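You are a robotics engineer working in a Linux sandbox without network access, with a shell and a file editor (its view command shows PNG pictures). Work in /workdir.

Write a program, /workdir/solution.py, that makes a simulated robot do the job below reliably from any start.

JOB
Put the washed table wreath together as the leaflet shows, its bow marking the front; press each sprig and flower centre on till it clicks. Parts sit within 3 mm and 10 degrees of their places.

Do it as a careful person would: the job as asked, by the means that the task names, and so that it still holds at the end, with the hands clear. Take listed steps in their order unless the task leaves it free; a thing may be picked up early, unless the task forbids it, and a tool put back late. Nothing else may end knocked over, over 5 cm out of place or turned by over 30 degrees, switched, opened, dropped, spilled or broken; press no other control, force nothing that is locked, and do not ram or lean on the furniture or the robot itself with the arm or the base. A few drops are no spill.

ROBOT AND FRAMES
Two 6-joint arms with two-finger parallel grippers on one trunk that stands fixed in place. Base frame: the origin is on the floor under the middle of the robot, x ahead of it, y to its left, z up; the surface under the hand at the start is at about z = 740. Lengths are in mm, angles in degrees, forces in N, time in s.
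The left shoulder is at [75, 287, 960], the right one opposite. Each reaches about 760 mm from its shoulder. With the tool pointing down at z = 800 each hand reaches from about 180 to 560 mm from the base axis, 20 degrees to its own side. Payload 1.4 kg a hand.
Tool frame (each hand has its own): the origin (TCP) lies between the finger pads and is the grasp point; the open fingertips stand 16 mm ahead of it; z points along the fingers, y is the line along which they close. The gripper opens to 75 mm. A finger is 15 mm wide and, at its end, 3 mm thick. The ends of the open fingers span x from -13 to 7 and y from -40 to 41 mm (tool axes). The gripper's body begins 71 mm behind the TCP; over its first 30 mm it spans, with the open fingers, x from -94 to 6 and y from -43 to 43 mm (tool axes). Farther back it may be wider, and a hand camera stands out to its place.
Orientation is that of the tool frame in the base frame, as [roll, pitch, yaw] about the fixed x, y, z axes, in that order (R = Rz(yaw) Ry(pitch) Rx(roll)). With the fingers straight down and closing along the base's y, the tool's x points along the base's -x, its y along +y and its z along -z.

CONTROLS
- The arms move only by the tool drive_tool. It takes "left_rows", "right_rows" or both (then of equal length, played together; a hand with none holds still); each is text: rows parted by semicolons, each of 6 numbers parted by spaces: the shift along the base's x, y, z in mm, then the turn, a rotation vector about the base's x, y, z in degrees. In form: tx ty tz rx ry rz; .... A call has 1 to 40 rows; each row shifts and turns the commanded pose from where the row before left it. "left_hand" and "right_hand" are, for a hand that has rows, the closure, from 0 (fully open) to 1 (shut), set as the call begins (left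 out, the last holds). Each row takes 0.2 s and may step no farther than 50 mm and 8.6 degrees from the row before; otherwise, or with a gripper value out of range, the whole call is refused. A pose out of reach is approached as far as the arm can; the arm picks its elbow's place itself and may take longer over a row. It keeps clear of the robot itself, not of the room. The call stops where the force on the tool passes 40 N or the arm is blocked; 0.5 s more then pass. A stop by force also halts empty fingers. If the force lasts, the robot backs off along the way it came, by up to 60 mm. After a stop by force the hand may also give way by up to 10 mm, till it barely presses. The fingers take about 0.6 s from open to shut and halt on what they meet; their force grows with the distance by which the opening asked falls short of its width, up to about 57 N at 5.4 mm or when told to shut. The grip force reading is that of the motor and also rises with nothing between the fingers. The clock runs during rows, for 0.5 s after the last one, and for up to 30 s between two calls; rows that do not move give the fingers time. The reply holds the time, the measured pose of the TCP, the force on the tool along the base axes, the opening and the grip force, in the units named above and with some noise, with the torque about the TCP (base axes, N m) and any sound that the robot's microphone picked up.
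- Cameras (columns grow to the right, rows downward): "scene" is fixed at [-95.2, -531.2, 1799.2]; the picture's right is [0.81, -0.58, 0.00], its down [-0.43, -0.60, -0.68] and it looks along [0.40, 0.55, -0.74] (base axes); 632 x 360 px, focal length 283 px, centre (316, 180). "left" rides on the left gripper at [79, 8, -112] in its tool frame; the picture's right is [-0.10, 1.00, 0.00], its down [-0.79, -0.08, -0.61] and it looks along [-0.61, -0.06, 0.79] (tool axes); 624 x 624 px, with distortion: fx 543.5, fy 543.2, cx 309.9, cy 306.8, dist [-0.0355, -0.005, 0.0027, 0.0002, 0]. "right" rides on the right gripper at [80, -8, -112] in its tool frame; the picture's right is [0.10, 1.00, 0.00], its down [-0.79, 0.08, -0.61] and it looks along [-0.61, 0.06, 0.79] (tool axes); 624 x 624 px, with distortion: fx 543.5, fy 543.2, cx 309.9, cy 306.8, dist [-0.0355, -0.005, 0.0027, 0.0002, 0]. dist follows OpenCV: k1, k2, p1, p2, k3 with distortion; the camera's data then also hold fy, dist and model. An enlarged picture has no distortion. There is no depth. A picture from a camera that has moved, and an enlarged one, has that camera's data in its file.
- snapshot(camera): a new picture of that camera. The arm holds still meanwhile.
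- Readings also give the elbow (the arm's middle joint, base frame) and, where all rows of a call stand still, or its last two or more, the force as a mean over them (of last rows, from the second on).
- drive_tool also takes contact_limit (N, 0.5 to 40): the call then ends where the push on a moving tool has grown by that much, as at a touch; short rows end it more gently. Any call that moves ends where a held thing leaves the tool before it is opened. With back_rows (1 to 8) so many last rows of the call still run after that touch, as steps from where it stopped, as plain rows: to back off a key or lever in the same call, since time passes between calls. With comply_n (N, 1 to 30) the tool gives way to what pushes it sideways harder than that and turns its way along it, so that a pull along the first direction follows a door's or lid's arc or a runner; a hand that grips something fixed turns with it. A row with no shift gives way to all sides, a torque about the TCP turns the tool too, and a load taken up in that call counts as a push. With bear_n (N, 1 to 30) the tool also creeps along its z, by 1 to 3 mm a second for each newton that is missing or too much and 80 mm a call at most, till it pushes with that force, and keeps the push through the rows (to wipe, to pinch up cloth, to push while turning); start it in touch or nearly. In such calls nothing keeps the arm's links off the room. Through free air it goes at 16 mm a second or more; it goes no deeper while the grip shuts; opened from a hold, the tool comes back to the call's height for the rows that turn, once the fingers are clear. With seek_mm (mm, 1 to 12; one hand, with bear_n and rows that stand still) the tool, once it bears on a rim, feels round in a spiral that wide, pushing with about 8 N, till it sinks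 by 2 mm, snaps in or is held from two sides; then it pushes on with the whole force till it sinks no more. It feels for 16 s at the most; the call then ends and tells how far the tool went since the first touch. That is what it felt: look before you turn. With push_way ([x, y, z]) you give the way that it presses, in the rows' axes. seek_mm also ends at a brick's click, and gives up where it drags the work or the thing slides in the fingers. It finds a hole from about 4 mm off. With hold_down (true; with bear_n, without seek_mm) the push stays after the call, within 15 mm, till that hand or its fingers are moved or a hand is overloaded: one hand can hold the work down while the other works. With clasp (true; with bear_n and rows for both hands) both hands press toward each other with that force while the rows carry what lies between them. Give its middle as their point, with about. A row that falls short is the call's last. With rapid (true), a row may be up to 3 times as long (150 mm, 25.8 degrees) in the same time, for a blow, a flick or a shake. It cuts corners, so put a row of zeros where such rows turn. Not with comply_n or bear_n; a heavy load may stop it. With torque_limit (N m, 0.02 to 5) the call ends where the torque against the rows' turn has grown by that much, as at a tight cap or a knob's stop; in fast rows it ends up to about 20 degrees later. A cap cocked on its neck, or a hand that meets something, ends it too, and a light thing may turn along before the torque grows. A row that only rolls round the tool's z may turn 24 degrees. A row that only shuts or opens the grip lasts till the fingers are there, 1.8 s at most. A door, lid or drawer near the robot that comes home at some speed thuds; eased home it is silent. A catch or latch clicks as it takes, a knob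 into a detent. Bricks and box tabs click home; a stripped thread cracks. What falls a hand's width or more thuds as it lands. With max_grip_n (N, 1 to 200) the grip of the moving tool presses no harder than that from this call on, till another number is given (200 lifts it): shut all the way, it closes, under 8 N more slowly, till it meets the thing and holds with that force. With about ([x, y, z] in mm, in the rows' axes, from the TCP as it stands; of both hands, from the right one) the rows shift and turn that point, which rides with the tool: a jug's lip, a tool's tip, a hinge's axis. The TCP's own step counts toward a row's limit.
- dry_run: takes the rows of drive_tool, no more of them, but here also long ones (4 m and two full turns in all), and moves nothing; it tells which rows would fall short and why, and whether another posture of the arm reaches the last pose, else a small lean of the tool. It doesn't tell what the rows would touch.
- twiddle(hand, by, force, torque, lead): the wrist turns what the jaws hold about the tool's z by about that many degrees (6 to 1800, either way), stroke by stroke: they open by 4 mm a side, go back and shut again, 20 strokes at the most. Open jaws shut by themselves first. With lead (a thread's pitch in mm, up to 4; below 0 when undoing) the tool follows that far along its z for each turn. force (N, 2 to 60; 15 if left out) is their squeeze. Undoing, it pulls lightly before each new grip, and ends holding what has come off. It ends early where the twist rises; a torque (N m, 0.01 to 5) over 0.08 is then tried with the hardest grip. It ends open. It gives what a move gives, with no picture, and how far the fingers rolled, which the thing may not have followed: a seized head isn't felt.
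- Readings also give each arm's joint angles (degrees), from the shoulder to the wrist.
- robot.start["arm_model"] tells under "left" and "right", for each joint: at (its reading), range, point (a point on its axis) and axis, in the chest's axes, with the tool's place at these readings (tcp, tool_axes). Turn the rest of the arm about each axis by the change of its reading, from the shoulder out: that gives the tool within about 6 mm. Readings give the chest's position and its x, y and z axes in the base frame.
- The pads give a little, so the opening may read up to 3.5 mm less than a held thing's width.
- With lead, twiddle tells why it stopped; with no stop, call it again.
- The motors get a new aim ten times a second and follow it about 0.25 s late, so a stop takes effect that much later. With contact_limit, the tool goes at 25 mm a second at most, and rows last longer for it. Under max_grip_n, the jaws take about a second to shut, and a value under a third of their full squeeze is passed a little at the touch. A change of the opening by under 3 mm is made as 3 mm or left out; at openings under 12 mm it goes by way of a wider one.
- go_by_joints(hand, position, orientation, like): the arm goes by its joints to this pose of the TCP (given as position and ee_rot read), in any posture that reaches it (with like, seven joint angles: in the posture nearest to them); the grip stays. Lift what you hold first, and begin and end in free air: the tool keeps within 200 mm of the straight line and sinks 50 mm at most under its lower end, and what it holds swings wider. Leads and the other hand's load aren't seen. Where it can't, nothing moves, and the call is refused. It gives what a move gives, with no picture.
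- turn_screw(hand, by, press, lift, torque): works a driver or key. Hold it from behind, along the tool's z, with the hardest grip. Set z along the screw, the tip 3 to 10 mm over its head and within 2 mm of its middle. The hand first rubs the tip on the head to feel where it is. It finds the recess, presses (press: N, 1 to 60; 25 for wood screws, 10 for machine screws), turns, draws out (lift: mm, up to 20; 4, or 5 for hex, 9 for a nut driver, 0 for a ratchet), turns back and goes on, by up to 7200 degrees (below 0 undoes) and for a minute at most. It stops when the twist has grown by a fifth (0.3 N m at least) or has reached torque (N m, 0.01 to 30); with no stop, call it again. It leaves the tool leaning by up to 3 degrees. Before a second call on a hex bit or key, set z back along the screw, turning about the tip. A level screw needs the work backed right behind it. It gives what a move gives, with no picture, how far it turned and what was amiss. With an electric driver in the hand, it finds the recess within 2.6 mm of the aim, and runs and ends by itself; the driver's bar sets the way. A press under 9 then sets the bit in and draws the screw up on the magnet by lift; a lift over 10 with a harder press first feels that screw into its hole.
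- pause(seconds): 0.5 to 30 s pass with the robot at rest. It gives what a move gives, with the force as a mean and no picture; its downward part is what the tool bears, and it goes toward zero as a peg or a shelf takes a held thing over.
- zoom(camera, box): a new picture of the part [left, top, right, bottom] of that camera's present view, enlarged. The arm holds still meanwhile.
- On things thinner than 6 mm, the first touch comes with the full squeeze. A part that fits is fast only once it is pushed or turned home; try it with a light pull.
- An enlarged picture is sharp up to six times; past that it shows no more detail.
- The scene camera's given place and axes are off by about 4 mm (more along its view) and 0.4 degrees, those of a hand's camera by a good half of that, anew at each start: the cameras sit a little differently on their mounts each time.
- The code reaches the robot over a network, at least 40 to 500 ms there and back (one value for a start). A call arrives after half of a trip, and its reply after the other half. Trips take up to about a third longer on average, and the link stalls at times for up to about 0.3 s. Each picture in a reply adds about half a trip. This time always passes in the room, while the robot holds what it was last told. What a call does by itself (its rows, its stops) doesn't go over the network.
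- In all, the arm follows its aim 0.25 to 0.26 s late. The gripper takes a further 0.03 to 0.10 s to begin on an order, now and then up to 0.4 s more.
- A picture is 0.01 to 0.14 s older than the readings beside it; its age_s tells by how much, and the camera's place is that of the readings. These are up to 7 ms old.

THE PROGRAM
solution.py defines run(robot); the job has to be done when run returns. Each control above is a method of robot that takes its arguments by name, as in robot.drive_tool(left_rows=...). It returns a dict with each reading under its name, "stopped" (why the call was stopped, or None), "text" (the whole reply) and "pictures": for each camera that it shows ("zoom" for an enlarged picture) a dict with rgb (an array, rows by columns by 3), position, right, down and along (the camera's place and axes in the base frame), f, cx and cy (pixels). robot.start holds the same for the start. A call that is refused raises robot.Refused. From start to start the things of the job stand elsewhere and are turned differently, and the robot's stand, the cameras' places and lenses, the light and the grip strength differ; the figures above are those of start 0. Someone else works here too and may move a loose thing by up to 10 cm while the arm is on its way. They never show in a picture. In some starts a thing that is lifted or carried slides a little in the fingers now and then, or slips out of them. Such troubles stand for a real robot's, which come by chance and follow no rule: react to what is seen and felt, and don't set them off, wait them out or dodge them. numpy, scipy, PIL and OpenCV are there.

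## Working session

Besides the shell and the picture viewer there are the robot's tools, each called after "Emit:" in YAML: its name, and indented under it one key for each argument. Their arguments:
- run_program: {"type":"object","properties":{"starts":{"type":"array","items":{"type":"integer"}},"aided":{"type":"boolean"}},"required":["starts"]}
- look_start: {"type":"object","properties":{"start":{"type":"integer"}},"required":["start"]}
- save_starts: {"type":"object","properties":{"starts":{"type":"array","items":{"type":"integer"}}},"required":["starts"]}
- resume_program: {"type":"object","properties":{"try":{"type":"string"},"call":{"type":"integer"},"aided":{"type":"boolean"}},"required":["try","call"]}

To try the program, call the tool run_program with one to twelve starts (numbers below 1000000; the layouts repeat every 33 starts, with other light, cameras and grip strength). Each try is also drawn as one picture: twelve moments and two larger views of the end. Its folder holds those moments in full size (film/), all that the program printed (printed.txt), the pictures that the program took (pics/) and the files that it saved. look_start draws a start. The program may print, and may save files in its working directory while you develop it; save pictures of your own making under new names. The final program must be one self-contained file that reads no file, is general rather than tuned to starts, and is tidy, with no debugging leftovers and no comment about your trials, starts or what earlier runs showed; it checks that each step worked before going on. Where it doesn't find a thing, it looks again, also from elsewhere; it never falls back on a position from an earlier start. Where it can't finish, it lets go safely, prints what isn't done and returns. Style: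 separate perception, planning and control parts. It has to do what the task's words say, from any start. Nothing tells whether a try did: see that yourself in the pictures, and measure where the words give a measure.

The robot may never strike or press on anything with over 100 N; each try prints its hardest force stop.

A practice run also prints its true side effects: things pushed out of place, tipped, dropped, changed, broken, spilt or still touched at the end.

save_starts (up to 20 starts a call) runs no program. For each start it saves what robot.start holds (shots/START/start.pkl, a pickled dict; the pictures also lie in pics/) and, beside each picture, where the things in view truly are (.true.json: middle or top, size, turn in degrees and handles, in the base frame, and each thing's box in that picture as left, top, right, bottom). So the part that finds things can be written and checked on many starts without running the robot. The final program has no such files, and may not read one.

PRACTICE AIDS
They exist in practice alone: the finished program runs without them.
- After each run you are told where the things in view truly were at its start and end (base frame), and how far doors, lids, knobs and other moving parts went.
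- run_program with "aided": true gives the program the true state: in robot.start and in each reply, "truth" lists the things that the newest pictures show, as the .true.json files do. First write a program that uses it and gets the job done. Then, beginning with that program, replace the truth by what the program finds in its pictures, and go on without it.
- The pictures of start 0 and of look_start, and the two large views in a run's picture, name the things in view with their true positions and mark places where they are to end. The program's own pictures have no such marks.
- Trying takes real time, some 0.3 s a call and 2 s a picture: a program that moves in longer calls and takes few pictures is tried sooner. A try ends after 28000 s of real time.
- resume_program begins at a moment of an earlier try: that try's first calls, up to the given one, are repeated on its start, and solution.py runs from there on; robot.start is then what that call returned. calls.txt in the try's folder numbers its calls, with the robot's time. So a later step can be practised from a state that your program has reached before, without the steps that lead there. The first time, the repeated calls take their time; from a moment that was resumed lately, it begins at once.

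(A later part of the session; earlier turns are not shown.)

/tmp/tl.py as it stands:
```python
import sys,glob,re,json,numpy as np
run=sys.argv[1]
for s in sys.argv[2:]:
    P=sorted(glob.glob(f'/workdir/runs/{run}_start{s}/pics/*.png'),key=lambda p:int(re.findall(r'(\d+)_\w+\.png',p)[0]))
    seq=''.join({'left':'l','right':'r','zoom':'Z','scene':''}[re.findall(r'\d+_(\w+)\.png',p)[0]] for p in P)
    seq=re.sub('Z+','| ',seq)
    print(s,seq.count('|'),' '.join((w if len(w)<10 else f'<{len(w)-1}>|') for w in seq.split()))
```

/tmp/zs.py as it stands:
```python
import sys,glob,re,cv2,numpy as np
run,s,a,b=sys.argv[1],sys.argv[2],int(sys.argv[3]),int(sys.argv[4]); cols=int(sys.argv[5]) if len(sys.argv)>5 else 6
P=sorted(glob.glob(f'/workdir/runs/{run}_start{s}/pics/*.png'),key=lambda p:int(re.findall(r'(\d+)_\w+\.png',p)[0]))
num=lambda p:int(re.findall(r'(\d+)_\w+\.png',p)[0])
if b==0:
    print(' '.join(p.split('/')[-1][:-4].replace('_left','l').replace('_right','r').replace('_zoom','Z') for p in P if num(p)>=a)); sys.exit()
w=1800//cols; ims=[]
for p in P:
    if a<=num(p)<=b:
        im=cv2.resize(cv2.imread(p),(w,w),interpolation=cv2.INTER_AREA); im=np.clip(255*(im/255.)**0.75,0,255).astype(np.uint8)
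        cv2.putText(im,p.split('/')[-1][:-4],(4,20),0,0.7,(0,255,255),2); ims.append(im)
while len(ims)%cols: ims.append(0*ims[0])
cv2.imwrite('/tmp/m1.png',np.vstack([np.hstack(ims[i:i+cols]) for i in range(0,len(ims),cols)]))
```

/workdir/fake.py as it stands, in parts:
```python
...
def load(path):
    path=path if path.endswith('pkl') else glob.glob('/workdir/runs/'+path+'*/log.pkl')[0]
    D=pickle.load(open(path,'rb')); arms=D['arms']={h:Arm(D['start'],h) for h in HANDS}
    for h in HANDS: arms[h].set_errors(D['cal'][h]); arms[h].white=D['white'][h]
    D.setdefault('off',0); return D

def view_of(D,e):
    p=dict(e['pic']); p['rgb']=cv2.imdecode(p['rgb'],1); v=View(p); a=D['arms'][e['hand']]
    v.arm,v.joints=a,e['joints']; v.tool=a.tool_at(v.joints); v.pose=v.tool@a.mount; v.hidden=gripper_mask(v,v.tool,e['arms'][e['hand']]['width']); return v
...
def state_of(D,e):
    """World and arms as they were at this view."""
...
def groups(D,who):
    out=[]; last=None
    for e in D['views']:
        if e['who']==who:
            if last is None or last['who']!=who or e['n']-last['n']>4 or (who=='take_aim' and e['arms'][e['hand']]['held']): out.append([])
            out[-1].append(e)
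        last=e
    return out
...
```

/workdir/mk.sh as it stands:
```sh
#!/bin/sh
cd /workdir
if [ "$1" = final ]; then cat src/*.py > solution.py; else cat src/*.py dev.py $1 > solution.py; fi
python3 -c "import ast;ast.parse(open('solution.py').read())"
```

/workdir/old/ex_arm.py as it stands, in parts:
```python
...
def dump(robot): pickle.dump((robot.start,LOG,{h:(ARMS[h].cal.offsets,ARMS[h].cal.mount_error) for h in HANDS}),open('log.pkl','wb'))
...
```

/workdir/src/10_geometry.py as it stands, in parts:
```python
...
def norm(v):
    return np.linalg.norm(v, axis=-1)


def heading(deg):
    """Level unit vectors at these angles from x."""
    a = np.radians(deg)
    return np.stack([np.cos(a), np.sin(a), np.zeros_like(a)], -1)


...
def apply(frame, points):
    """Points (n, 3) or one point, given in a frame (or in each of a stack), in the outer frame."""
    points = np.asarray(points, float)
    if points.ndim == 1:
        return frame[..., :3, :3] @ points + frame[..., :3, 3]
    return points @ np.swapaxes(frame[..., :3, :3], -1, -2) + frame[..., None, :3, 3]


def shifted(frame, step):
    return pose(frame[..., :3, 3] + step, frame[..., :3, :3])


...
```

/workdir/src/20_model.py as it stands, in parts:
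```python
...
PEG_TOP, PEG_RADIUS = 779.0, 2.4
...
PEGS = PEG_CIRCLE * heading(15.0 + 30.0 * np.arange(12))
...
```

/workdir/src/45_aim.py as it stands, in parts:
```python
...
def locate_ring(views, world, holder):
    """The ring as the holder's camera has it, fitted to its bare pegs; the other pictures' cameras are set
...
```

```bash
cd /workdir && cat > /tmp/aimc.py <<'E'
exec(open('/workdir/fake.py').read())
rng=np.random.default_rng(0); res=[]
for r in ('022_start53','022_start14','024_start144','023_start110','022_start13','023_start99','024_start151','027_start59'):
    D=load(f'/workdir/runs/{r}/log.pkl')
    for es in groups(D,'take_aim'):
        W,holder=state_of(D,es[-1])
        if holder is None or es[0]['hand']!=holder.hand: continue
        def vs():
            out=[view_of(D,e) for e in es]; return out
        ring,share=locate_ring(vs(),W,holder); true=W.ring
        W.ring=shifted(true,rng.uniform(12,80)*heading(rng.uniform(0,360))); _,s2=locate_ring(vs(),W,holder)
        res.append((r,holder.held.kind,share,s2,apply(ring,PEGS+PEG_TOP*Z)))
pickle.dump(res,open(sys.argv[1],'wb'))
E
time (SRC=/workdir/old/src_final_b timeout 560 python3 /tmp/aimc.py /tmp/ai_old.pkl & timeout 560 python3 /tmp/aimc.py /tmp/ai_new.pkl; wait); python3 - <<'E'
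import pickle,numpy as np
np.set_printoptions(precision=2,suppress=True)
a,b=[pickle.load(open(f'/tmp/ai_{k}.pkl','rb')) for k in('old','new')]
q=[0,1,5,25,50,95,99,100]; print(len(a))
for r in(a,b): print('in place',np.percentile([x[2] for x in r],q),'moved',np.percentile([x[3] for x in r],q))
d=[np.linalg.norm(x[4]-y[4],axis=1).max() for x,y in zip(a,b)]
print(np.percentile(d,q)); 
for i in np.argsort(d)[-4:]: print(a[i][:2],round(a[i][2],2),round(b[i][2],2),round(d[i],2))
E
```

```text
137
in place [0.29 0.39 0.46 0.57 0.78 0.96 0.98 0.99] moved [0.   0.   0.   0.02 0.05 0.13 0.26 0.32]
in place [0.36 0.49 0.54 0.71 0.86 0.98 0.99 0.99] moved [0.   0.   0.01 0.03 0.06 0.16 0.29 0.53]
[0.01 0.01 0.02 0.05 0.09 0.32 0.43 0.7 ]
('022_start53', 'pink') 0.74 0.9 0.42
('022_start53', 'leaf') 0.81 0.89 0.42
('023_start110', 'berry') 0.82 0.97 0.43
('023_start110', 'pink') 0.52 0.6 0.7
real	2m11.516s
user	3m50.756s
sys	0m2.753s
```

```bash
cd /workdir && awk 'length>120{print FILENAME": "FNR}' src/*.py; sh mk.sh final && python3 -m py_compile solution.py && cp solution.py old/final_c.py && cp -r src old/src_final_c && python3 /tmp/tl.py 029 233 235 236 237 238 239 240 241 242 243 244 | cut -c1-8 | tr '\n' ' '
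```

```text
233 18 < 235 17 < 236 17 < 237 17 < 238 17 < 239 18 < 240 17 < 241 18 < 242 18 < 243 17 < 244 17 < 
```

Emit:
run_program:
  starts: [234,245,246,247,248,249,250,251,252,253,254,255]

```text
start 234: the program ran to its end; ended at 1933 s after 877 calls; force stops 0; side effects: none; picture: runs/031_start234/film.png
truly, at the start (base frame, mm): wreath ring middle [472.0, 174.0, 779.0], turned -108.0 degrees; plastic flower middle [607.0, -108.0, 758.0], turned -88.0 degrees; plastic flower middle [611.0, -198.0, 758.0], turned -88.0 degrees; plastic flower middle [533.0, -201.0, 758.0], turned -88.0 degrees; battery candle middle [400.0, -88.0, 797.0], turned -56.0 degrees; berry sprig middle [705.0, 456.0, 756.0], turned -172.0 degrees; leaf sprig middle [621.0, 433.0, 759.0], turned 163.0 degrees; berry sprig middle [520.0, 428.0, 759.0], turned 63.0 degrees; flower centre middle [495.0, -296.0, 748.0], turned -119.0 degrees; leaf sprig middle [570.0, 516.0, 759.0], turned 15.0 degrees; berry sprig middle [459.0, 443.0, 774.0], turned 132.0 degrees; leaf sprig middle [369.0, 580.0, 774.0], turned -91.0 degrees; berry sprig middle [387.0, 527.0, 774.0], turned -117.0 degrees; flower centre middle [443.0, -234.0, 752.0], turned 6.0 degrees; leaf sprig middle [473.0, 517.0, 760.0], turned 139.0 degrees; tea towel middle [100.0, -475.0, 999.0], its own corners [[316.0, -469.0, 847.0], [-103.0, -463.0, 833.0], [-112.0, -482.0, 852.0], [295.0, -491.0, 835.0]], 6% lying open
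truly, at the end (base frame, mm): wreath ring middle [472.0, 174.0, 779.0], turned -108.0 degrees; plastic flower middle [432.0, 253.0, 806.0], turned -49.0 degrees; plastic flower middle [550.0, 214.0, 806.0], turned -65.0 degrees; plastic flower middle [512.0, 96.0, 806.0], turned -76.0 degrees; battery candle middle [472.0, 173.0, 803.0], turned -31.0 degrees; berry sprig middle [560.0, 170.0, 797.0], turned -168.0 degrees; flower centre middle [550.0, 214.0, 816.0], turned -166.0 degrees; leaf sprig middle [398.0, 221.0, 797.0], turned -48.0 degrees; berry sprig middle [468.0, 86.0, 797.0], turned -78.0 degrees; leaf sprig middle [424.0, 100.0, 797.0], turned 149.0 degrees; berry sprig middle [476.0, 262.0, 797.0], turned 115.0 degrees; leaf sprig middle [519.0, 248.0, 797.0], turned -139.0 degrees; berry sprig middle [384.0, 178.0, 797.0], turned -164.0 degrees; flower centre middle [431.0, 252.0, 816.0], turned 62.0 degrees; leaf sprig middle [546.0, 126.0, 797.0], turned -34.0 degrees; tea towel middle [100.0, -475.0, 999.0], its own corners [[316.0, -469.0, 847.0], [-103.0, -463.0, 833.0], [-112.0, -482.0, 852.0], [295.0, -491.0, 835.0]], 6% lying open

start 245: the program ran to its end; ended at 1872 s after 755 calls; force stops 0; side effects: none; picture: runs/031_start245/film.png
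truly, at the start (base frame, mm): wreath ring middle [469.0, 104.0, 779.0], turned 131.0 degrees; plastic flower middle [616.0, -162.0, 758.0], turned -93.0 degrees; plastic flower middle [612.0, -252.0, 758.0], turned -93.0 degrees; plastic flower middle [534.0, -248.0, 758.0], turned -93.0 degrees; plastic flower middle [538.0, -158.0, 758.0], turned -93.0 degrees; battery candle middle [424.0, -142.0, 797.0], turned -93.0 degrees; berry sprig middle [703.0, 405.0, 756.0], turned -109.0 degrees; flower centre middle [398.0, -317.0, 748.0], turned 89.0 degrees; leaf sprig middle [603.0, 393.0, 774.0], turned -16.0 degrees; berry sprig middle [524.0, 370.0, 760.0], turned -16.0 degrees; flower centre middle [549.0, -356.0, 748.0], turned 48.0 degrees; leaf sprig middle [547.0, 464.0, 760.0], turned 71.0 degrees; berry sprig middle [463.0, 361.0, 760.0], turned 8.0 degrees; flower centre middle [488.0, -343.0, 748.0], turned -140.0 degrees; leaf sprig middle [370.0, 414.0, 760.0], turned -99.0 degrees; berry sprig middle [367.0, 492.0, 760.0], turned -92.0 degrees
truly, at the end (base frame, mm): wreath ring middle [468.0, 104.0, 779.0], turned 131.0 degrees; plastic flower middle [475.0, 192.0, 806.0], turned -86.0 degrees; plastic flower middle [556.0, 97.0, 806.0], turned -37.0 degrees; plastic flower middle [462.0, 16.0, 806.0], turned -82.0 degrees; plastic flower middle [381.0, 110.0, 806.0], turned -41.0 degrees; battery candle middle [469.0, 105.0, 803.0], turned -67.0 degrees; berry sprig middle [541.0, 55.0, 797.0], turned -155.0 degrees; flower centre middle [475.0, 192.0, 816.0], turned 71.0 degrees; leaf sprig middle [548.0, 142.0, 797.0], turned -50.0 degrees; berry sprig middle [518.0, 177.0, 797.0], turned 70.0 degrees; flower centre middle [556.0,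 98.0, 816.0], turned 90.0 degrees; leaf sprig middle [507.0, 25.0, 797.0], turned 133.0 degrees; berry sprig middle [396.0, 154.0, 797.0], turned 143.0 degrees; leaf sprig middle [430.0, 183.0, 797.0], turned -5.0 degrees; berry sprig middle [419.0, 31.0, 797.0], turned 130.0 degrees; leaf sprig middle [389.0, 66.0, 797.0], turned -107.0 degrees

start 246: the program ran to its end; ended at 1852 s after 796 calls; force stops 0; side effects: none; picture: runs/031_start246/film.png
truly, at the start (base frame, mm): wreath ring middle [453.0, 39.0, 779.0], turned -95.0 degrees; plastic flower middle [541.0, -260.0, 758.0], turned -89.0 degrees; plastic flower middle [542.0, -350.0, 758.0], turned -89.0 degrees; plastic flower middle [464.0, -351.0, 758.0], turned -89.0 degrees; plastic flower middle [463.0, -261.0, 758.0], turned -89.0 degrees; battery candle middle [311.0, -285.0, 797.0], turned 119.0 degrees; berry sprig middle [546.0, 399.0, 759.0], turned -113.0 degrees; flower centre middle [566.0, -442.0, 748.0], turned 28.0 degrees; berry sprig middle [522.0, 254.0, 759.0], turned 88.0 degrees; flower centre middle [383.0, -328.0, 752.0], turned -19.0 degrees; leaf sprig middle [487.0, 359.0, 760.0], turned 83.0 degrees; berry sprig middle [432.0, 322.0, 760.0], turned -11.0 degrees; flower centre middle [500.0, -451.0, 748.0], turned -61.0 degrees; leaf sprig middle [324.0, 311.0, 760.0], turned -14.0 degrees; berry sprig middle [355.0, 394.0, 759.0], turned 14.0 degrees; flower centre middle [357.0, -449.0, 748.0], turned -139.0 degrees
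truly, at the end (base frame, mm): wreath ring middle [453.0, 39.0, 779.0], turned -95.0 degrees; plastic flower middle [520.0, 96.0, 806.0], turned -33.0 degrees; plastic flower middle [510.0, -28.0, 806.0], turned -50.0 degrees; plastic flower middle [386.0, -18.0, 806.0], turned 26.0 degrees; plastic flower middle [396.0, 106.0, 806.0], turned -50.0 degrees; battery candle middle [453.0, 38.0, 803.0], turned 118.0 degrees; berry sprig middle [540.0, 55.0, 797.0], turned 116.0 degrees; flower centre middle [510.0, -28.0, 816.0], turned 67.0 degrees; leaf sprig middle [483.0, 122.0, 797.0], turned -34.0 degrees; berry sprig middle [437.0, 126.0, 797.0], turned 146.0 degrees; flower centre middle [396.0, 106.0, 816.0], turned 37.0 degrees; leaf sprig middle [423.0, -44.0, 797.0], turned 92.0 degrees; berry sprig middle [469.0, -47.0, 797.0], turned 10.0 degrees; flower centre middle [386.0, -18.0, 816.0], turned -7.0 degrees; leaf sprig middle [536.0, 9.0, 797.0], turned -21.0 degrees; berry sprig middle [366.0, 23.0, 797.0], turned 104.0 degrees

start 247: the program ran to its end; ended at 2019 s after 808 calls; force stops 0; side effects: none; picture: runs/031_start247/film.png
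truly, at the start (base frame, mm): wreath ring middle [476.0, 134.0, 779.0], turned -110.0 degrees; plastic flower middle [599.0, -151.0, 758.0], turned -85.0 degrees; plastic flower middle [606.0, -241.0, 758.0], turned -85.0 degrees; plastic flower middle [529.0, -247.0, 758.0], turned -85.0 degrees; plastic flower middle [521.0, -157.0, 758.0], turned -85.0 degrees; battery candle middle [384.0, -167.0, 797.0], turned -65.0 degrees; berry sprig middle [603.0, 477.0, 774.0], turned -90.0 degrees; flower centre middle [473.0, -231.0, 752.0], turned -147.0 degrees; leaf sprig middle [690.0, 420.0, 756.0], turned -36.0 degrees; berry sprig middle [487.0, 357.0, 760.0], turned 0.0 degrees; flower centre middle [438.0, -241.0, 752.0], turned -94.0 degrees; leaf sprig middle [585.0, 390.0, 760.0], turned -75.0 degrees; berry sprig middle [459.0, 393.0, 774.0], turned 132.0 degrees; flower centre middle [446.0, -376.0, 748.0], turned 131.0 degrees; leaf sprig middle [387.0, 393.0, 774.0], turned -154.0 degrees; berry sprig middle [575.0, 566.0, 755.0], turned 72.0 degrees
truly, at the end (base frame, mm): wreath ring middle [476.0, 134.0, 779.0], turned -110.0 degrees; plastic flower middle [555.0, 172.0, 806.0], turned -62.0 degrees; plastic flower middle [514.0, 55.0, 806.0], turned -61.0 degrees; plastic flower middle [396.0, 97.0, 806.0], turned 0.0 degrees; battery candle middle [475.0, 135.0, 803.0], turned -25.0 degrees; berry sprig middle [564.0, 127.0, 797.0], turned -124.0 degrees; leaf sprig middle [526.0, 207.0, 797.0], turned -51.0 degrees; berry sprig middle [388.0, 142.0, 797.0], turned 175.0 degrees; leaf sprig middle [404.0, 185.0, 797.0], turned 156.0 degrees; berry sprig middle [484.0, 222.0, 797.0], turned 114.0 degrees; leaf sprig middle [426.0, 62.0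, 797.0], turned 156.0 degrees; berry sprig middle [469.0, 47.0, 797.0], turned -79.0 degrees; flower centre middle [556.0, 172.0, 816.0], turned 89.0 degrees; leaf sprig middle [548.0, 84.0, 797.0], turned -67.0 degrees; tea towel middle [100.0, -525.0, 999.0], its own corners [[316.0, -519.0, 847.0], [-103.0, -513.0, 833.0], [-112.0, -532.0, 852.0], [295.0, -541.0, 835.0]], 6% lying open; white drying tray middle [493.0, -207.0, 750.0], turned -85.0 degrees

start 248: the program ran to its end; ended at 1710 s after 714 calls; force stops 0; side effects: none; picture: runs/031_start248/film.png
truly, at the start (base frame, mm): wreath ring middle [436.0, 88.0, 779.0], turned 62.0 degrees; plastic flower middle [549.0, -170.0, 758.0], turned -91.0 degrees; plastic flower middle [548.0, -260.0, 758.0], turned -91.0 degrees; plastic flower middle [470.0, -259.0, 758.0], turned -91.0 degrees; plastic flower middle [471.0, -169.0, 758.0], turned -91.0 degrees; battery candle middle [357.0, -157.0, 797.0], turned -91.0 degrees; berry sprig middle [671.0, 406.0, 756.0], turned -41.0 degrees; flower centre middle [393.0, -231.0, 752.0], turned -91.0 degrees; leaf sprig middle [553.0, 393.0, 774.0], turned -16.0 degrees; berry sprig middle [481.0, 393.0, 774.0], turned 21.0 degrees; flower centre middle [613.0, -274.0, 748.0], turned -110.0 degrees; leaf sprig middle [418.0, 409.0, 761.0], turned 60.0 degrees; berry sprig middle [519.0, 369.0, 759.0], turned 79.0 degrees; flower centre middle [422.0, -177.0, 752.0], turned -32.0 degrees; leaf sprig middle [347.0, 411.0, 759.0], turned -12.0 degrees; berry sprig middle [337.0, 477.0, 774.0], turned -117.0 degrees
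truly, at the end (base frame, mm): wreath ring middle [436.0, 88.0, 779.0], turned 62.0 degrees; plastic flower middle [520.0, 114.0, 806.0], turned -38.0 degrees; plastic flower middle [410.0, 172.0, 806.0], turned -59.0 degrees; plastic flower middle [353.0, 62.0, 806.0], turned -14.0 degrees; plastic flower middle [463.0, 4.0, 806.0], turned -79.0 degrees; battery candle middle [436.0, 89.0, 803.0], turned -59.0 degrees; berry sprig middle [522.0, 69.0, 797.0], turned -163.0 degrees; flower centre middle [520.0, 115.0, 816.0], turned -57.0 degrees; leaf sprig middle [496.0, 153.0, 797.0], turned -45.0 degrees; berry sprig middle [456.0, 174.0, 797.0], turned -9.0 degrees; leaf sprig middle [501.0, 29.0, 797.0], turned 158.0 degrees; berry sprig middle [351.0, 107.0, 797.0], turned 76.0 degrees; flower centre middle [463.0, 4.0, 816.0], turned -16.0 degrees; leaf sprig middle [372.0, 148.0, 797.0], turned 18.0 degrees; berry sprig middle [417.0, 2.0, 797.0], turned 172.0 degrees; leaf sprig middle [377.0, 23.0, 797.0], turned -117.0 degrees

start 249: the program ran to its end; ended at 2073 s after 802 calls; force stops 0; side effects: none; picture: runs/031_start249/film.png
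truly, at the start (base frame, mm): wreath ring middle [441.0, 14.0, 779.0], turned 153.0 degrees; plastic flower middle [603.0, -270.0, 758.0], turned -90.0 degrees; plastic flower middle [603.0, -360.0, 758.0], turned -90.0 degrees; plastic flower middle [525.0, -360.0, 758.0], turned -90.0 degrees; plastic flower middle [525.0, -270.0, 758.0], turned -90.0 degrees; battery candle middle [431.0, -238.0, 797.0], turned 16.0 degrees; berry sprig middle [695.0, 297.0, 756.0], turned -93.0 degrees; flower centre middle [418.0, -446.0, 748.0], turned 5.0 degrees; leaf sprig middle [591.0, 427.0, 759.0], turned 121.0 degrees; berry sprig middle [446.0, 342.0, 759.0], turned 172.0 degrees; flower centre middle [438.0, -336.0, 752.0], turned -124.0 degrees; leaf sprig middle [528.0, 374.0, 760.0], turned 53.0 degrees; berry sprig middle [465.0, 295.0, 759.0], turned 71.0 degrees; flower centre middle [527.0, -448.0, 748.0], turned -163.0 degrees; leaf sprig middle [377.0, 320.0, 774.0], turned -156.0 degrees; berry sprig middle [356.0, 390.0, 759.0], turned 171.0 degrees
truly, at the end (base frame, mm): wreath ring middle [441.0, 14.0, 779.0], turned 153.0 degrees; plastic flower middle [414.0, 98.0, 806.0], turned -73.0 degrees; plastic flower middle [525.0, 40.0, 806.0], turned 14.0 degrees; plastic flower middle [468.0, -70.0, 806.0], turned -40.0 degrees; plastic flower middle [358.0, -13.0, 806.0], turned 1.0 degrees; battery candle middle [441.0, 14.0, 803.0], turned 48.0 degrees; berry sprig middle [527.0, -5.0, 797.0], turned -102.0 degrees; flower centre middle [525.0, 41.0, 816.0], turned 82.0 degrees; leaf sprig middle [382.0, -51.0, 797.0], turned 104.0 degrees; berry sprig middle [355.0, 33.0, 797.0], turned 31.0 degrees; flower centre middle [357.0, -13.0, 816.0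], turned -76.0 degrees; leaf sprig middle [376.0, 73.0, 797.0], turned 61.0 degrees; berry sprig middle [422.0, -72.0, 797.0], turned 45.0 degrees; flower centre middle [468.0, -70.0, 816.0], turned -115.0 degrees; leaf sprig middle [501.0, 79.0, 797.0], turned 176.0 degrees; berry sprig middle [460.0, 100.0, 797.0], turned -43.0 degrees

start 250: the program ran to its end; ended at 1657 s after 771 calls; force stops 0; side effects: none; picture: runs/031_start250/film.png
truly, at the start (base frame, mm): wreath ring middle [483.0, 95.0, 779.0], turned -163.0 degrees; plastic flower middle [598.0, -156.0, 758.0], turned -92.0 degrees; plastic flower middle [594.0, -246.0, 758.0], turned -92.0 degrees; plastic flower middle [516.0, -243.0, 758.0], turned -92.0 degrees; plastic flower middle [520.0, -153.0, 758.0], turned -92.0 degrees; battery candle middle [373.0, -269.0, 797.0], turned 28.0 degrees; berry sprig middle [612.0, 391.0, 760.0], turned 50.0 degrees; flower centre middle [636.0, -329.0, 748.0], turned 88.0 degrees; leaf sprig middle [729.0, 384.0, 756.0], turned -17.0 degrees; berry sprig middle [546.0, 385.0, 760.0], turned -155.0 degrees; flower centre middle [456.0, -344.0, 748.0], turned -99.0 degrees; leaf sprig middle [515.0, 456.0, 760.0], turned 135.0 degrees; berry sprig middle [459.0, 396.0, 774.0], turned 136.0 degrees; flower centre middle [452.0, -225.0, 752.0], turned 141.0 degrees; leaf sprig middle [387.0, 390.0, 774.0], turned -150.0 degrees; flower centre middle [561.0, -364.0, 748.0], turned 93.0 degrees
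truly, at the end (base frame, mm): wreath ring middle [483.0, 95.0, 779.0], turned -163.0 degrees; plastic flower middle [405.0, 135.0, 806.0], turned -61.0 degrees; plastic flower middle [524.0, 173.0, 806.0], turned 2.0 degrees; plastic flower middle [561.0, 54.0, 806.0], turned -61.0 degrees; plastic flower middle [442.0, 16.0, 806.0], turned -104.0 degrees; battery candle middle [484.0, 94.0, 803.0], turned 61.0 degrees; berry sprig middle [557.0, 142.0, 797.0], turned -84.0 degrees; flower centre middle [524.0, 173.0, 816.0], turned -164.0 degrees; leaf sprig middle [571.0, 98.0, 797.0], turned 121.0 degrees; berry sprig middle [530.0, 20.0, 797.0], turned -160.0 degrees; leaf sprig middle [487.0, 7.0, 797.0], turned -57.0 degrees; berry sprig middle [436.0, 169.0, 797.0], turned 109.0 degrees; leaf sprig middle [395.0, 91.0, 797.0], turned 139.0 degrees; berry sprig middle [409.0, 47.0, 797.0], turned 137.0 degrees; flower centre middle [561.0, 54.0, 816.0], turned 125.0 degrees; leaf sprig middle [479.0, 183.0, 797.0], turned -81.0 degrees

start 251: the program ran to its end; ended at 2111 s after 829 calls; force stops 0; side effects: none; picture: runs/031_start251/film.png
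truly, at the start (base frame, mm): wreath ring middle [459.0, 6.0, 779.0], turned -93.0 degrees; plastic flower middle [593.0, -268.0, 758.0], turned -90.0 degrees; plastic flower middle [593.0, -358.0, 758.0], turned -90.0 degrees; plastic flower middle [515.0, -358.0, 758.0], turned -90.0 degrees; plastic flower middle [515.0, -268.0, 758.0], turned -90.0 degrees; battery candle middle [416.0, -245.0, 797.0], turned -88.0 degrees; berry sprig middle [739.0, 315.0, 756.0], turned -58.0 degrees; flower centre middle [649.0, -341.0, 748.0], turned -59.0 degrees; berry sprig middle [531.0, 293.0, 774.0], turned 21.0 degrees; flower centre middle [401.0, -448.0, 748.0], turned -97.0 degrees; leaf sprig middle [550.0, 355.0, 760.0], turned 72.0 degrees; berry sprig middle [475.0, 265.0, 759.0], turned 103.0 degrees; flower centre middle [466.0, -450.0, 748.0], turned -93.0 degrees; leaf sprig middle [374.0, 326.0, 759.0], turned 134.0 degrees; flower centre middle [524.0, -436.0, 748.0], turned 18.0 degrees; leaf sprig middle [476.0, 387.0, 759.0], turned 87.0 degrees
truly, at the end (base frame, mm): wreath ring middle [459.0, 6.0, 779.0], turned -93.0 degrees; plastic flower middle [525.0, 65.0, 806.0], turned -47.0 degrees; plastic flower middle [518.0, -60.0, 806.0], turned -48.0 degrees; plastic flower middle [393.0, -53.0, 806.0], turned -122.0 degrees; plastic flower middle [401.0, 71.0, 806.0], turned -48.0 degrees; battery candle middle [459.0, 5.0, 803.0], turned -62.0 degrees; berry sprig middle [546.0, 24.0, 797.0], turned 132.0 degrees; flower centre middle [525.0, 65.0, 816.0], turned -18.0 degrees; leaf sprig middle [543.0, -22.0, 797.0], turned 148.0 degrees; berry sprig middle [373.0, -12.0, 797.0], turned -27.0 degrees; flower centre middle [518.0, -60.0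, 816.0], turned -40.0 degrees; leaf sprig middle [376.0, 34.0, 797.0], turned 65.0 degrees; berry sprig middle [477.0, -80.0, 797.0], turned 98.0 degrees; leaf sprig middle [432.0, -77.0, 797.0], turned 102.0 degrees; berry sprig middle [442.0, 92.0, 797.0], turned -17.0 degrees; flower centre middle [401.0, 72.0, 816.0], turned 149.0 degrees

start 252: the program ran to its end; ended at 10603 s after 5056 calls; force stops 1, the hardest at 40 N; side effects: none; picture: runs/031_start252/film.png
truly, at the start (base frame, mm): wreath ring middle [472.0, 132.0, 779.0], turned 16.0 degrees; plastic flower middle [610.0, -153.0, 758.0], turned -90.0 degrees; plastic flower middle [610.0, -243.0, 758.0], turned -90.0 degrees; plastic flower middle [532.0, -244.0, 758.0], turned -90.0 degrees; plastic flower middle [532.0, -154.0, 758.0], turned -90.0 degrees; battery candle middle [417.0, -143.0, 797.0], turned -90.0 degrees; berry sprig middle [603.0, 449.0, 759.0], turned 43.0 degrees; flower centre middle [564.0, -336.0, 748.0], turned -177.0 degrees; leaf sprig middle [620.0, 385.0, 760.0], turned 179.0 degrees; berry sprig middle [510.0, 368.0, 759.0], turned 83.0 degrees; flower centre middle [514.0, -335.0, 748.0], turned -40.0 degrees; leaf sprig middle [544.0, 426.0, 759.0], turned 37.0 degrees; berry sprig middle [448.0, 407.0, 760.0], turned -63.0 degrees; flower centre middle [435.0, -217.0, 752.0], turned -88.0 degrees; leaf sprig middle [387.0, 393.0, 774.0], turned -154.0 degrees; berry sprig middle [386.0, 504.0, 760.0], turned -11.0 degrees
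truly, at the end (base frame, mm): wreath ring middle [439.0, 226.0, 779.0], turned 7.0 degrees; plastic flower middle [370.0, 280.0, 806.0], turned -60.0 degrees; plastic flower middle [493.0, 295.0, 806.0], turned -39.0 degrees; plastic flower middle [507.0, 171.0, 806.0], turned -53.0 degrees; plastic flower middle [384.0, 157.0, 806.0], turned -133.0 degrees; battery candle middle [439.0, 226.0, 803.0], turned -68.0 degrees; berry sprig middle [406.0, 308.0, 797.0], turned 53.0 degrees; leaf sprig middle [526.0, 213.0, 797.0], turned -173.0 degrees; berry sprig middle [471.0, 144.0, 797.0], turned 37.0 degrees; leaf sprig middle [352.0, 239.0, 797.0], turned -9.0 degrees; berry sprig middle [520.0, 258.0, 797.0], turned -174.0 degrees; leaf sprig middle [451.0, 313.0, 797.0], turned 168.0 degrees; berry sprig middle [357.0, 193.0, 797.0], turned -134.0 degrees; flower centre middle [477.0, 293.0, 819.0], turned 7.0 degrees; leaf sprig middle [426.0, 139.0, 797.0], turned -82.0 degrees; white drying tray middle [494.0, 448.0, 748.0], turned -93.0 degrees
Stopped: a flower centre wasn't found.
Not done: 1 x flower centre not fitted.

start 253: the program ran to its end; ended at 1725 s after 797 calls; force stops 0; side effects: none; picture: runs/031_start253/film.png
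truly, at the start (base frame, mm): wreath ring middle [400.0, 23.0, 779.0], turned -11.0 degrees; plastic flower middle [573.0, -243.0, 758.0], turned -87.0 degrees; plastic flower middle [578.0, -332.0, 758.0], turned -87.0 degrees; plastic flower middle [500.0, -336.0, 758.0], turned -87.0 degrees; plastic flower middle [495.0, -247.0, 758.0], turned -87.0 degrees; battery candle middle [344.0, -252.0, 797.0], turned -68.0 degrees; berry sprig middle [553.0, 377.0, 774.0], turned -90.0 degrees; flower centre middle [567.0, -445.0, 748.0], turned 143.0 degrees; leaf sprig middle [662.0, 271.0, 756.0], turned 117.0 degrees; berry sprig middle [466.0, 258.0, 759.0], turned 91.0 degrees; flower centre middle [404.0, -320.0, 752.0], turned 153.0 degrees; leaf sprig middle [495.0, 321.0, 759.0], turned 92.0 degrees; berry sprig middle [398.0, 253.0, 759.0], turned 87.0 degrees; flower centre middle [451.0, -279.0, 752.0], turned 89.0 degrees; leaf sprig middle [337.0, 293.0, 774.0], turned -154.0 degrees; berry sprig middle [399.0, 327.0, 759.0], turned 71.0 degrees
truly, at the end (base frame, mm): wreath ring middle [400.0, 23.0, 779.0], turned -11.0 degrees; plastic flower middle [351.0, 96.0, 806.0], turned -52.0 degrees; plastic flower middle [473.0, 72.0, 806.0], turned 7.0 degrees; plastic flower middle [449.0, -50.0, 806.0], turned -52.0 degrees; plastic flower middle [327.0, -26.0, 806.0], turned 23.0 degrees; battery candle middle [401.0, 24.0, 803.0], turned -34.0 degrees; berry sprig middle [394.0, 111.0, 797.0], turned -131.0 degrees; flower centre middle [351.0, 96.0, 816.0], turned -153.0 degrees; leaf sprig middle [479.0, -15.0, 797.0], turned 70.0 degrees; berry sprig middle [406.0, -64.0, 797.0], turned 109.0 degrees; flower centre middle [473.0, 73.0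, 816.0], turned -148.0 degrees; leaf sprig middle [321.0, 62.0, 797.0], turned 138.0 degrees; berry sprig middle [488.0, 30.0, 797.0], turned 77.0 degrees; leaf sprig middle [439.0, 103.0, 797.0], turned 180.0 degrees; berry sprig middle [312.0, 17.0, 797.0], turned 94.0 degrees; flower centre middle [327.0, -26.0, 816.0], turned -86.0 degrees

start 254: the program ran to its end; ended at 1611 s after 699 calls; force stops 0; side effects: none; picture: runs/031_start254/film.png
truly, at the start (base frame, mm): wreath ring middle [402.0, 67.0, 779.0], turned 30.0 degrees; plastic flower middle [539.0, -216.0, 758.0], turned -87.0 degrees; plastic flower middle [543.0, -305.0, 758.0], turned -87.0 degrees; plastic flower middle [465.0, -309.0, 758.0], turned -87.0 degrees; plastic flower middle [461.0, -219.0, 758.0], turned -87.0 degrees; battery candle middle [355.0, -196.0, 797.0], turned -114.0 degrees; berry sprig middle [550.0, 404.0, 759.0], turned -123.0 degrees; flower centre middle [431.0, -384.0, 748.0], turned -58.0 degrees; berry sprig middle [450.0, 364.0, 759.0], turned 146.0 degrees; flower centre middle [336.0, -408.0, 748.0], turned 118.0 degrees; leaf sprig middle [495.0, 411.0, 759.0], turned -48.0 degrees; berry sprig middle [409.0, 343.0, 774.0], turned 132.0 degrees; flower centre middle [384.0, -350.0, 752.0], turned 81.0 degrees; leaf sprig middle [352.0, 369.0, 759.0], turned 10.0 degrees; berry sprig middle [337.0, 427.0, 774.0], turned -117.0 degrees; flower centre middle [493.0, -356.0, 752.0], turned -114.0 degrees
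truly, at the end (base frame, mm): wreath ring middle [402.0, 66.0, 779.0], turned 30.0 degrees; plastic flower middle [487.0, 44.0, 806.0], turned -43.0 degrees; plastic flower middle [424.0, 152.0, 806.0], turned -72.0 degrees; plastic flower middle [317.0, 89.0, 806.0], turned -28.0 degrees; plastic flower middle [379.0, -19.0, 806.0], turned -103.0 degrees; battery candle middle [402.0, 65.0, 803.0], turned -84.0 degrees; berry sprig middle [464.0, 129.0, 797.0], turned 148.0 degrees; flower centre middle [487.0, 44.0, 816.0], turned 77.0 degrees; leaf sprig middle [317.0, 43.0, 797.0], turned 151.0 degrees; berry sprig middle [465.0, 5.0, 797.0], turned 105.0 degrees; flower centre middle [380.0, -19.0, 816.0], turned -166.0 degrees; leaf sprig middle [487.0, 90.0, 797.0], turned -61.0 degrees; berry sprig middle [340.0, 4.0, 797.0], turned 89.0 degrees; flower centre middle [317.0, 89.0, 816.0], turned 43.0 degrees; leaf sprig middle [425.0, -18.0, 797.0], turned 106.0 degrees; berry sprig middle [340.0, 128.0, 797.0], turned 167.0 degrees

start 255: the program ran to its end; ended at 1747 s after 777 calls; force stops 0; side effects: none; picture: runs/031_start255/film.png
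truly, at the start (base frame, mm): wreath ring middle [482.0, -34.0, 779.0], turned 117.0 degrees; plastic flower middle [616.0, -311.0, 758.0], turned -92.0 degrees; plastic flower middle [613.0, -401.0, 758.0], turned -92.0 degrees; plastic flower middle [536.0, -398.0, 758.0], turned -92.0 degrees; plastic flower middle [538.0, -308.0, 758.0], turned -92.0 degrees; battery candle middle [423.0, -294.0, 797.0], turned -92.0 degrees; berry sprig middle [732.0, 228.0, 756.0], turned 51.0 degrees; flower centre middle [609.0, -503.0, 748.0], turned 21.0 degrees; leaf sprig middle [597.0, 368.0, 759.0], turned -93.0 degrees; berry sprig middle [535.0, 215.0, 760.0], turned 154.0 degrees; flower centre middle [493.0, -445.0, 752.0], turned -77.0 degrees; leaf sprig middle [555.0, 321.0, 759.0], turned 135.0 degrees; berry sprig middle [469.0, 270.0, 759.0], turned 92.0 degrees; flower centre middle [456.0, -495.0, 748.0], turned -58.0 degrees; leaf sprig middle [418.0, 252.0, 759.0], turned -9.0 degrees; berry sprig middle [387.0, 327.0, 774.0], turned -117.0 degrees
truly, at the end (base frame, mm): wreath ring middle [482.0, -34.0, 779.0], turned 117.0 degrees; plastic flower middle [510.0, 49.0, 806.0], turned -95.0 degrees; plastic flower middle [565.0, -62.0, 806.0], turned -18.0 degrees; plastic flower middle [454.0, -118.0, 806.0], turned -64.0 degrees; plastic flower middle [399.0, -7.0, 806.0], turned -36.0 degrees; battery candle middle [483.0, -35.0, 803.0], turned -50.0 degrees; berry sprig middle [541.0, -100.0, 797.0], turned 177.0 degrees; flower centre middle [566.0, -62.0, 816.0], turned 61.0 degrees; leaf sprig middle [569.0, -17.0, 797.0], turned 56.0 degrees; berry sprig middle [417.0, -93.0, 797.0], turned 117.0 degrees; flower centre middle [510.0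, 49.0, 816.0], turned 55.0 degrees; leaf sprig middle [500.0, -121.0, 797.0], turned 39.0 degrees; berry sprig middle [548.0, 24.0, 797.0], turned -48.0 degrees; flower centre middle [399.0, -6.0, 816.0], turned -2.0 degrees; leaf sprig middle [465.0, 52.0, 797.0], turned -78.0 degrees; berry sprig middle [424.0, 32.0, 797.0], turned -151.0 degrees
```

```bash
cd /workdir && python3 /tmp/tl.py 031 252 | fold -w 220; ls -l --time-style=full-iso runs/031_start25[1-3]/film.png | cut -c30-; ls runs/031_start252/film | tr '\n' ' '
```

```text
252 185 <36>| lllllrr| rrllllrr| rlllllrr| <10>| llllll| llllll| llllllrr| <11>| llrrr| rrrr| rrrr| rrrlll| lrrr| rrrrr| rlrrr| <15>| l| l| l| l| lll| l| l| l| l| lll| l| l| l| l| lll| l| l| l| l| lll| l| l| l| l| lll| l
| l| l| l| lll| l| l| l| l| lll| l| l| l| l| lll| l| l| l| l| lll| l| l| l| l| lll| l| l| l| l| lll| l| lll| l| lll| l| l| l| l| lll| l| l| l| l| lll| l| l| l| l| lll| l| l| l| l| lll| l| l| l| l| lll| l| l| l| l| lll| l
| l| l| l| lll| l| l| l| l| lll| l| l| l| l| lll| l| l| l| l| lll| l| l| l| l| lll| l| lll| l| l| l| l| lll| l| l| l| l| lll| l| l| l| l| lll| l| l| l| l| lll| l| l| l| l| lll| l| l| l| l| lll| l| l| l| l| lll| l| l| l| 
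l| lll| l| l| l| l| lll| l| l| l| l| lll| l| l| <40>|
094 1970-01-01 00:00:00.000000000 +0000 runs/031_start251/film.png
610 1970-01-01 00:00:00.000000000 +0000 runs/031_start252/film.png
419 1970-01-01 00:00:00.000000000 +0000 runs/031_start253/film.png
00_0s.png 01_116s.png 02_510s.png 03_996s.png 04_1525s.png 05_2848s.png 06_3504s.png 07_4779s.png 08_5871s.png 09_7212s.png 10_9825s.png 11_10603s.png 
```

View /workdir/runs/031_start252/film.png

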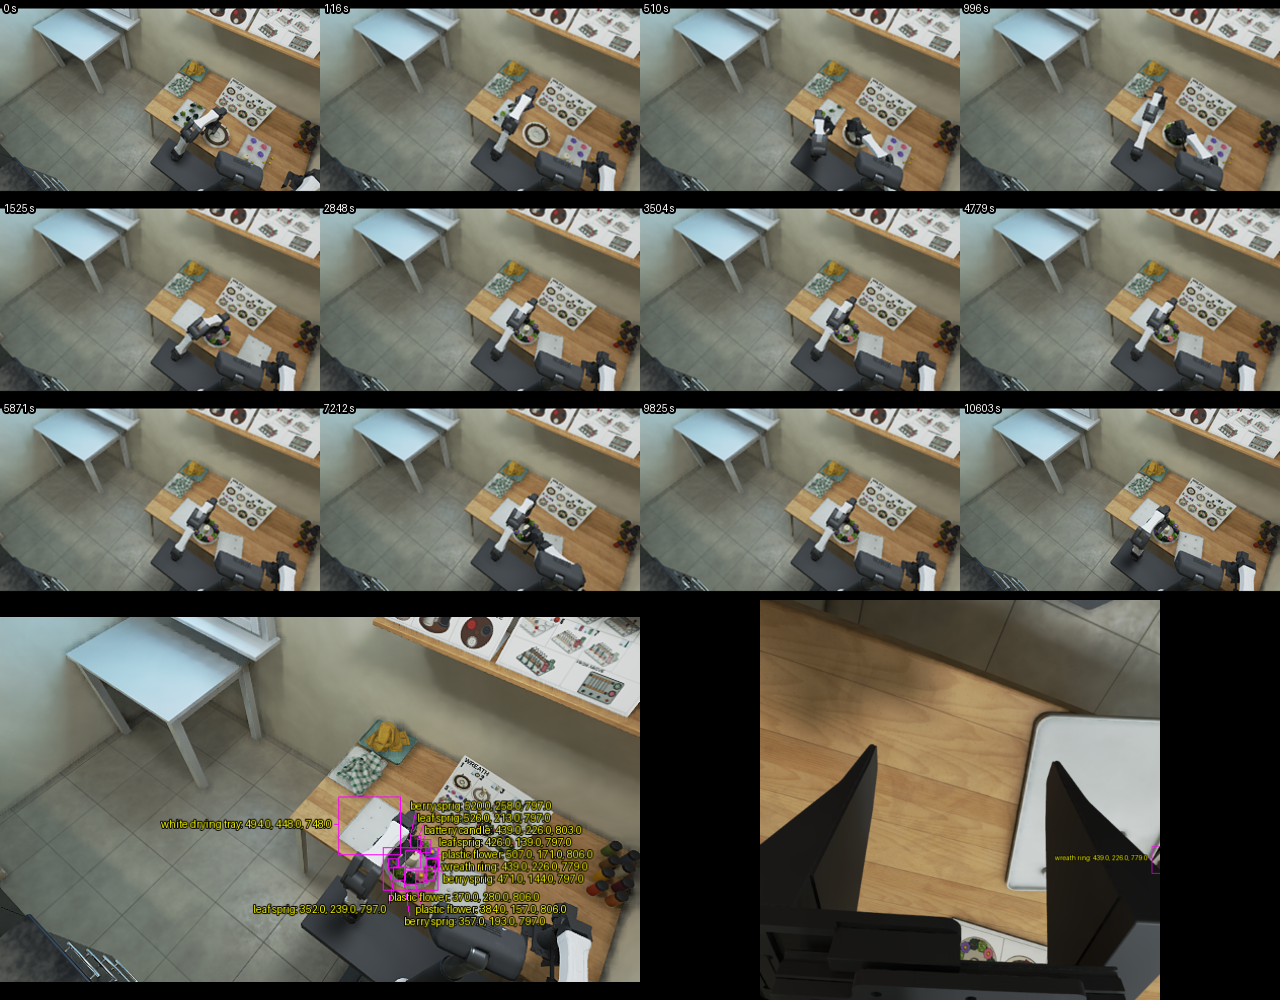

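Emit:
save_starts:
  starts: [252]

```text
shots/252: start.pkl, pics/000_scene.true.json, pics/000_right.true.json, pics/000_left.true.json
```

```bash
cd /workdir && python3 /tmp/zs.py 031 252 700 0 | cut -c1-900; grep -n "def engage" -B1 -A0 src/80_job.py; sed -n '/^class Search/,/^$/p' src/*.py | head -5; sed -n '/^class Search/,$p' src/55_holds.py | head -40
```

```text
708r 711r 723r 725r 732r 734Z 743r 747l 758r 760r 768r 770Z 772Z 782r 786l 797r 799r 811l 813l 815l 817l 820r 822r 824r 826r 831l 833l 840l 842Z 844Z 861l 863Z 865Z 883l 885Z 887Z 906l 908Z 910Z 928l 930Z 932Z 954l 956l 963l 965Z 968Z 987l 989Z 991Z 1010l 1012Z 1014Z 1032l 1034Z 1052l 1054Z 1079l 1081l 1088l 1090Z 1092Z 1109l 1111Z 1113Z 1131l 1134Z 1136Z 1154l 1156Z 1158Z 1177l 1179Z 1181Z 1205l 1207l 1214l 1216Z 1218Z 1236l 1238Z 1240Z 1259l 1261Z 1263Z 1281l 1283Z 1285Z 1302l 1304Z 1327l 1329l 1336l 1338Z 1340Z 1358l 1360Z 1362Z 1380l 1382Z 1384Z 1403l 1405Z 1407Z 1428l 1430Z 1432Z 1454l 1456l 1463l 1465Z 1468Z 1487l 1489Z 1491Z 1508l 1510Z 1530l 1532Z 1534Z 1552l 1554Z 1576l 1578l 1585l 1587Z 1589Z 1606l 1608Z 1610Z 1628l 1631Z 1633Z 1650l 1652Z 1654Z 1673l 1675Z 1677Z 1699l 1701l 1708l 1710Z 1712Z 1732l 1734Z 1736Z 1757l 1759Z 1761Z 1778l 1780Z 1782Z 1799l 1801Z 1803Z 1828l 1830l 18
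281-
282:    def engage(self, arm, seat, tool):
class Search:
    """Where the seat may be, around the place aimed at, given the spots at which the part didn't go on."""

class Search:
    """Where the seat may be, around the place aimed at, given the spots at which the part didn't go on."""

    def __init__(self, spread, capture):
        self.spots = np.stack(grid(*[np.arange(-7, 7.1, 0.5)] * 2, [0]), 1)
        self.chance = (1 + (norm(self.spots) / spread)**2 / 4)**-3
        self.capture = capture

    def caught(self, spots):
        """For a part lowered at each of these spots, and each place of the seat: how likely it goes on."""
        return 0.92 / (1 + np.exp(np.minimum((norm(self.spots - spots[..., None, :]) - self.capture) / 0.25, 50)))

    def best(self):
        return self.spots[(self.caught(self.spots) @ self.chance).argmax()]

    def missed(self, spot):
        self.chance = self.chance * (1 - self.caught(spot * [1, 1, 0]))
```

```bash
cd /workdir && python3 /tmp/zs.py 031 252 797 991 7
```

```text
(no output)
```

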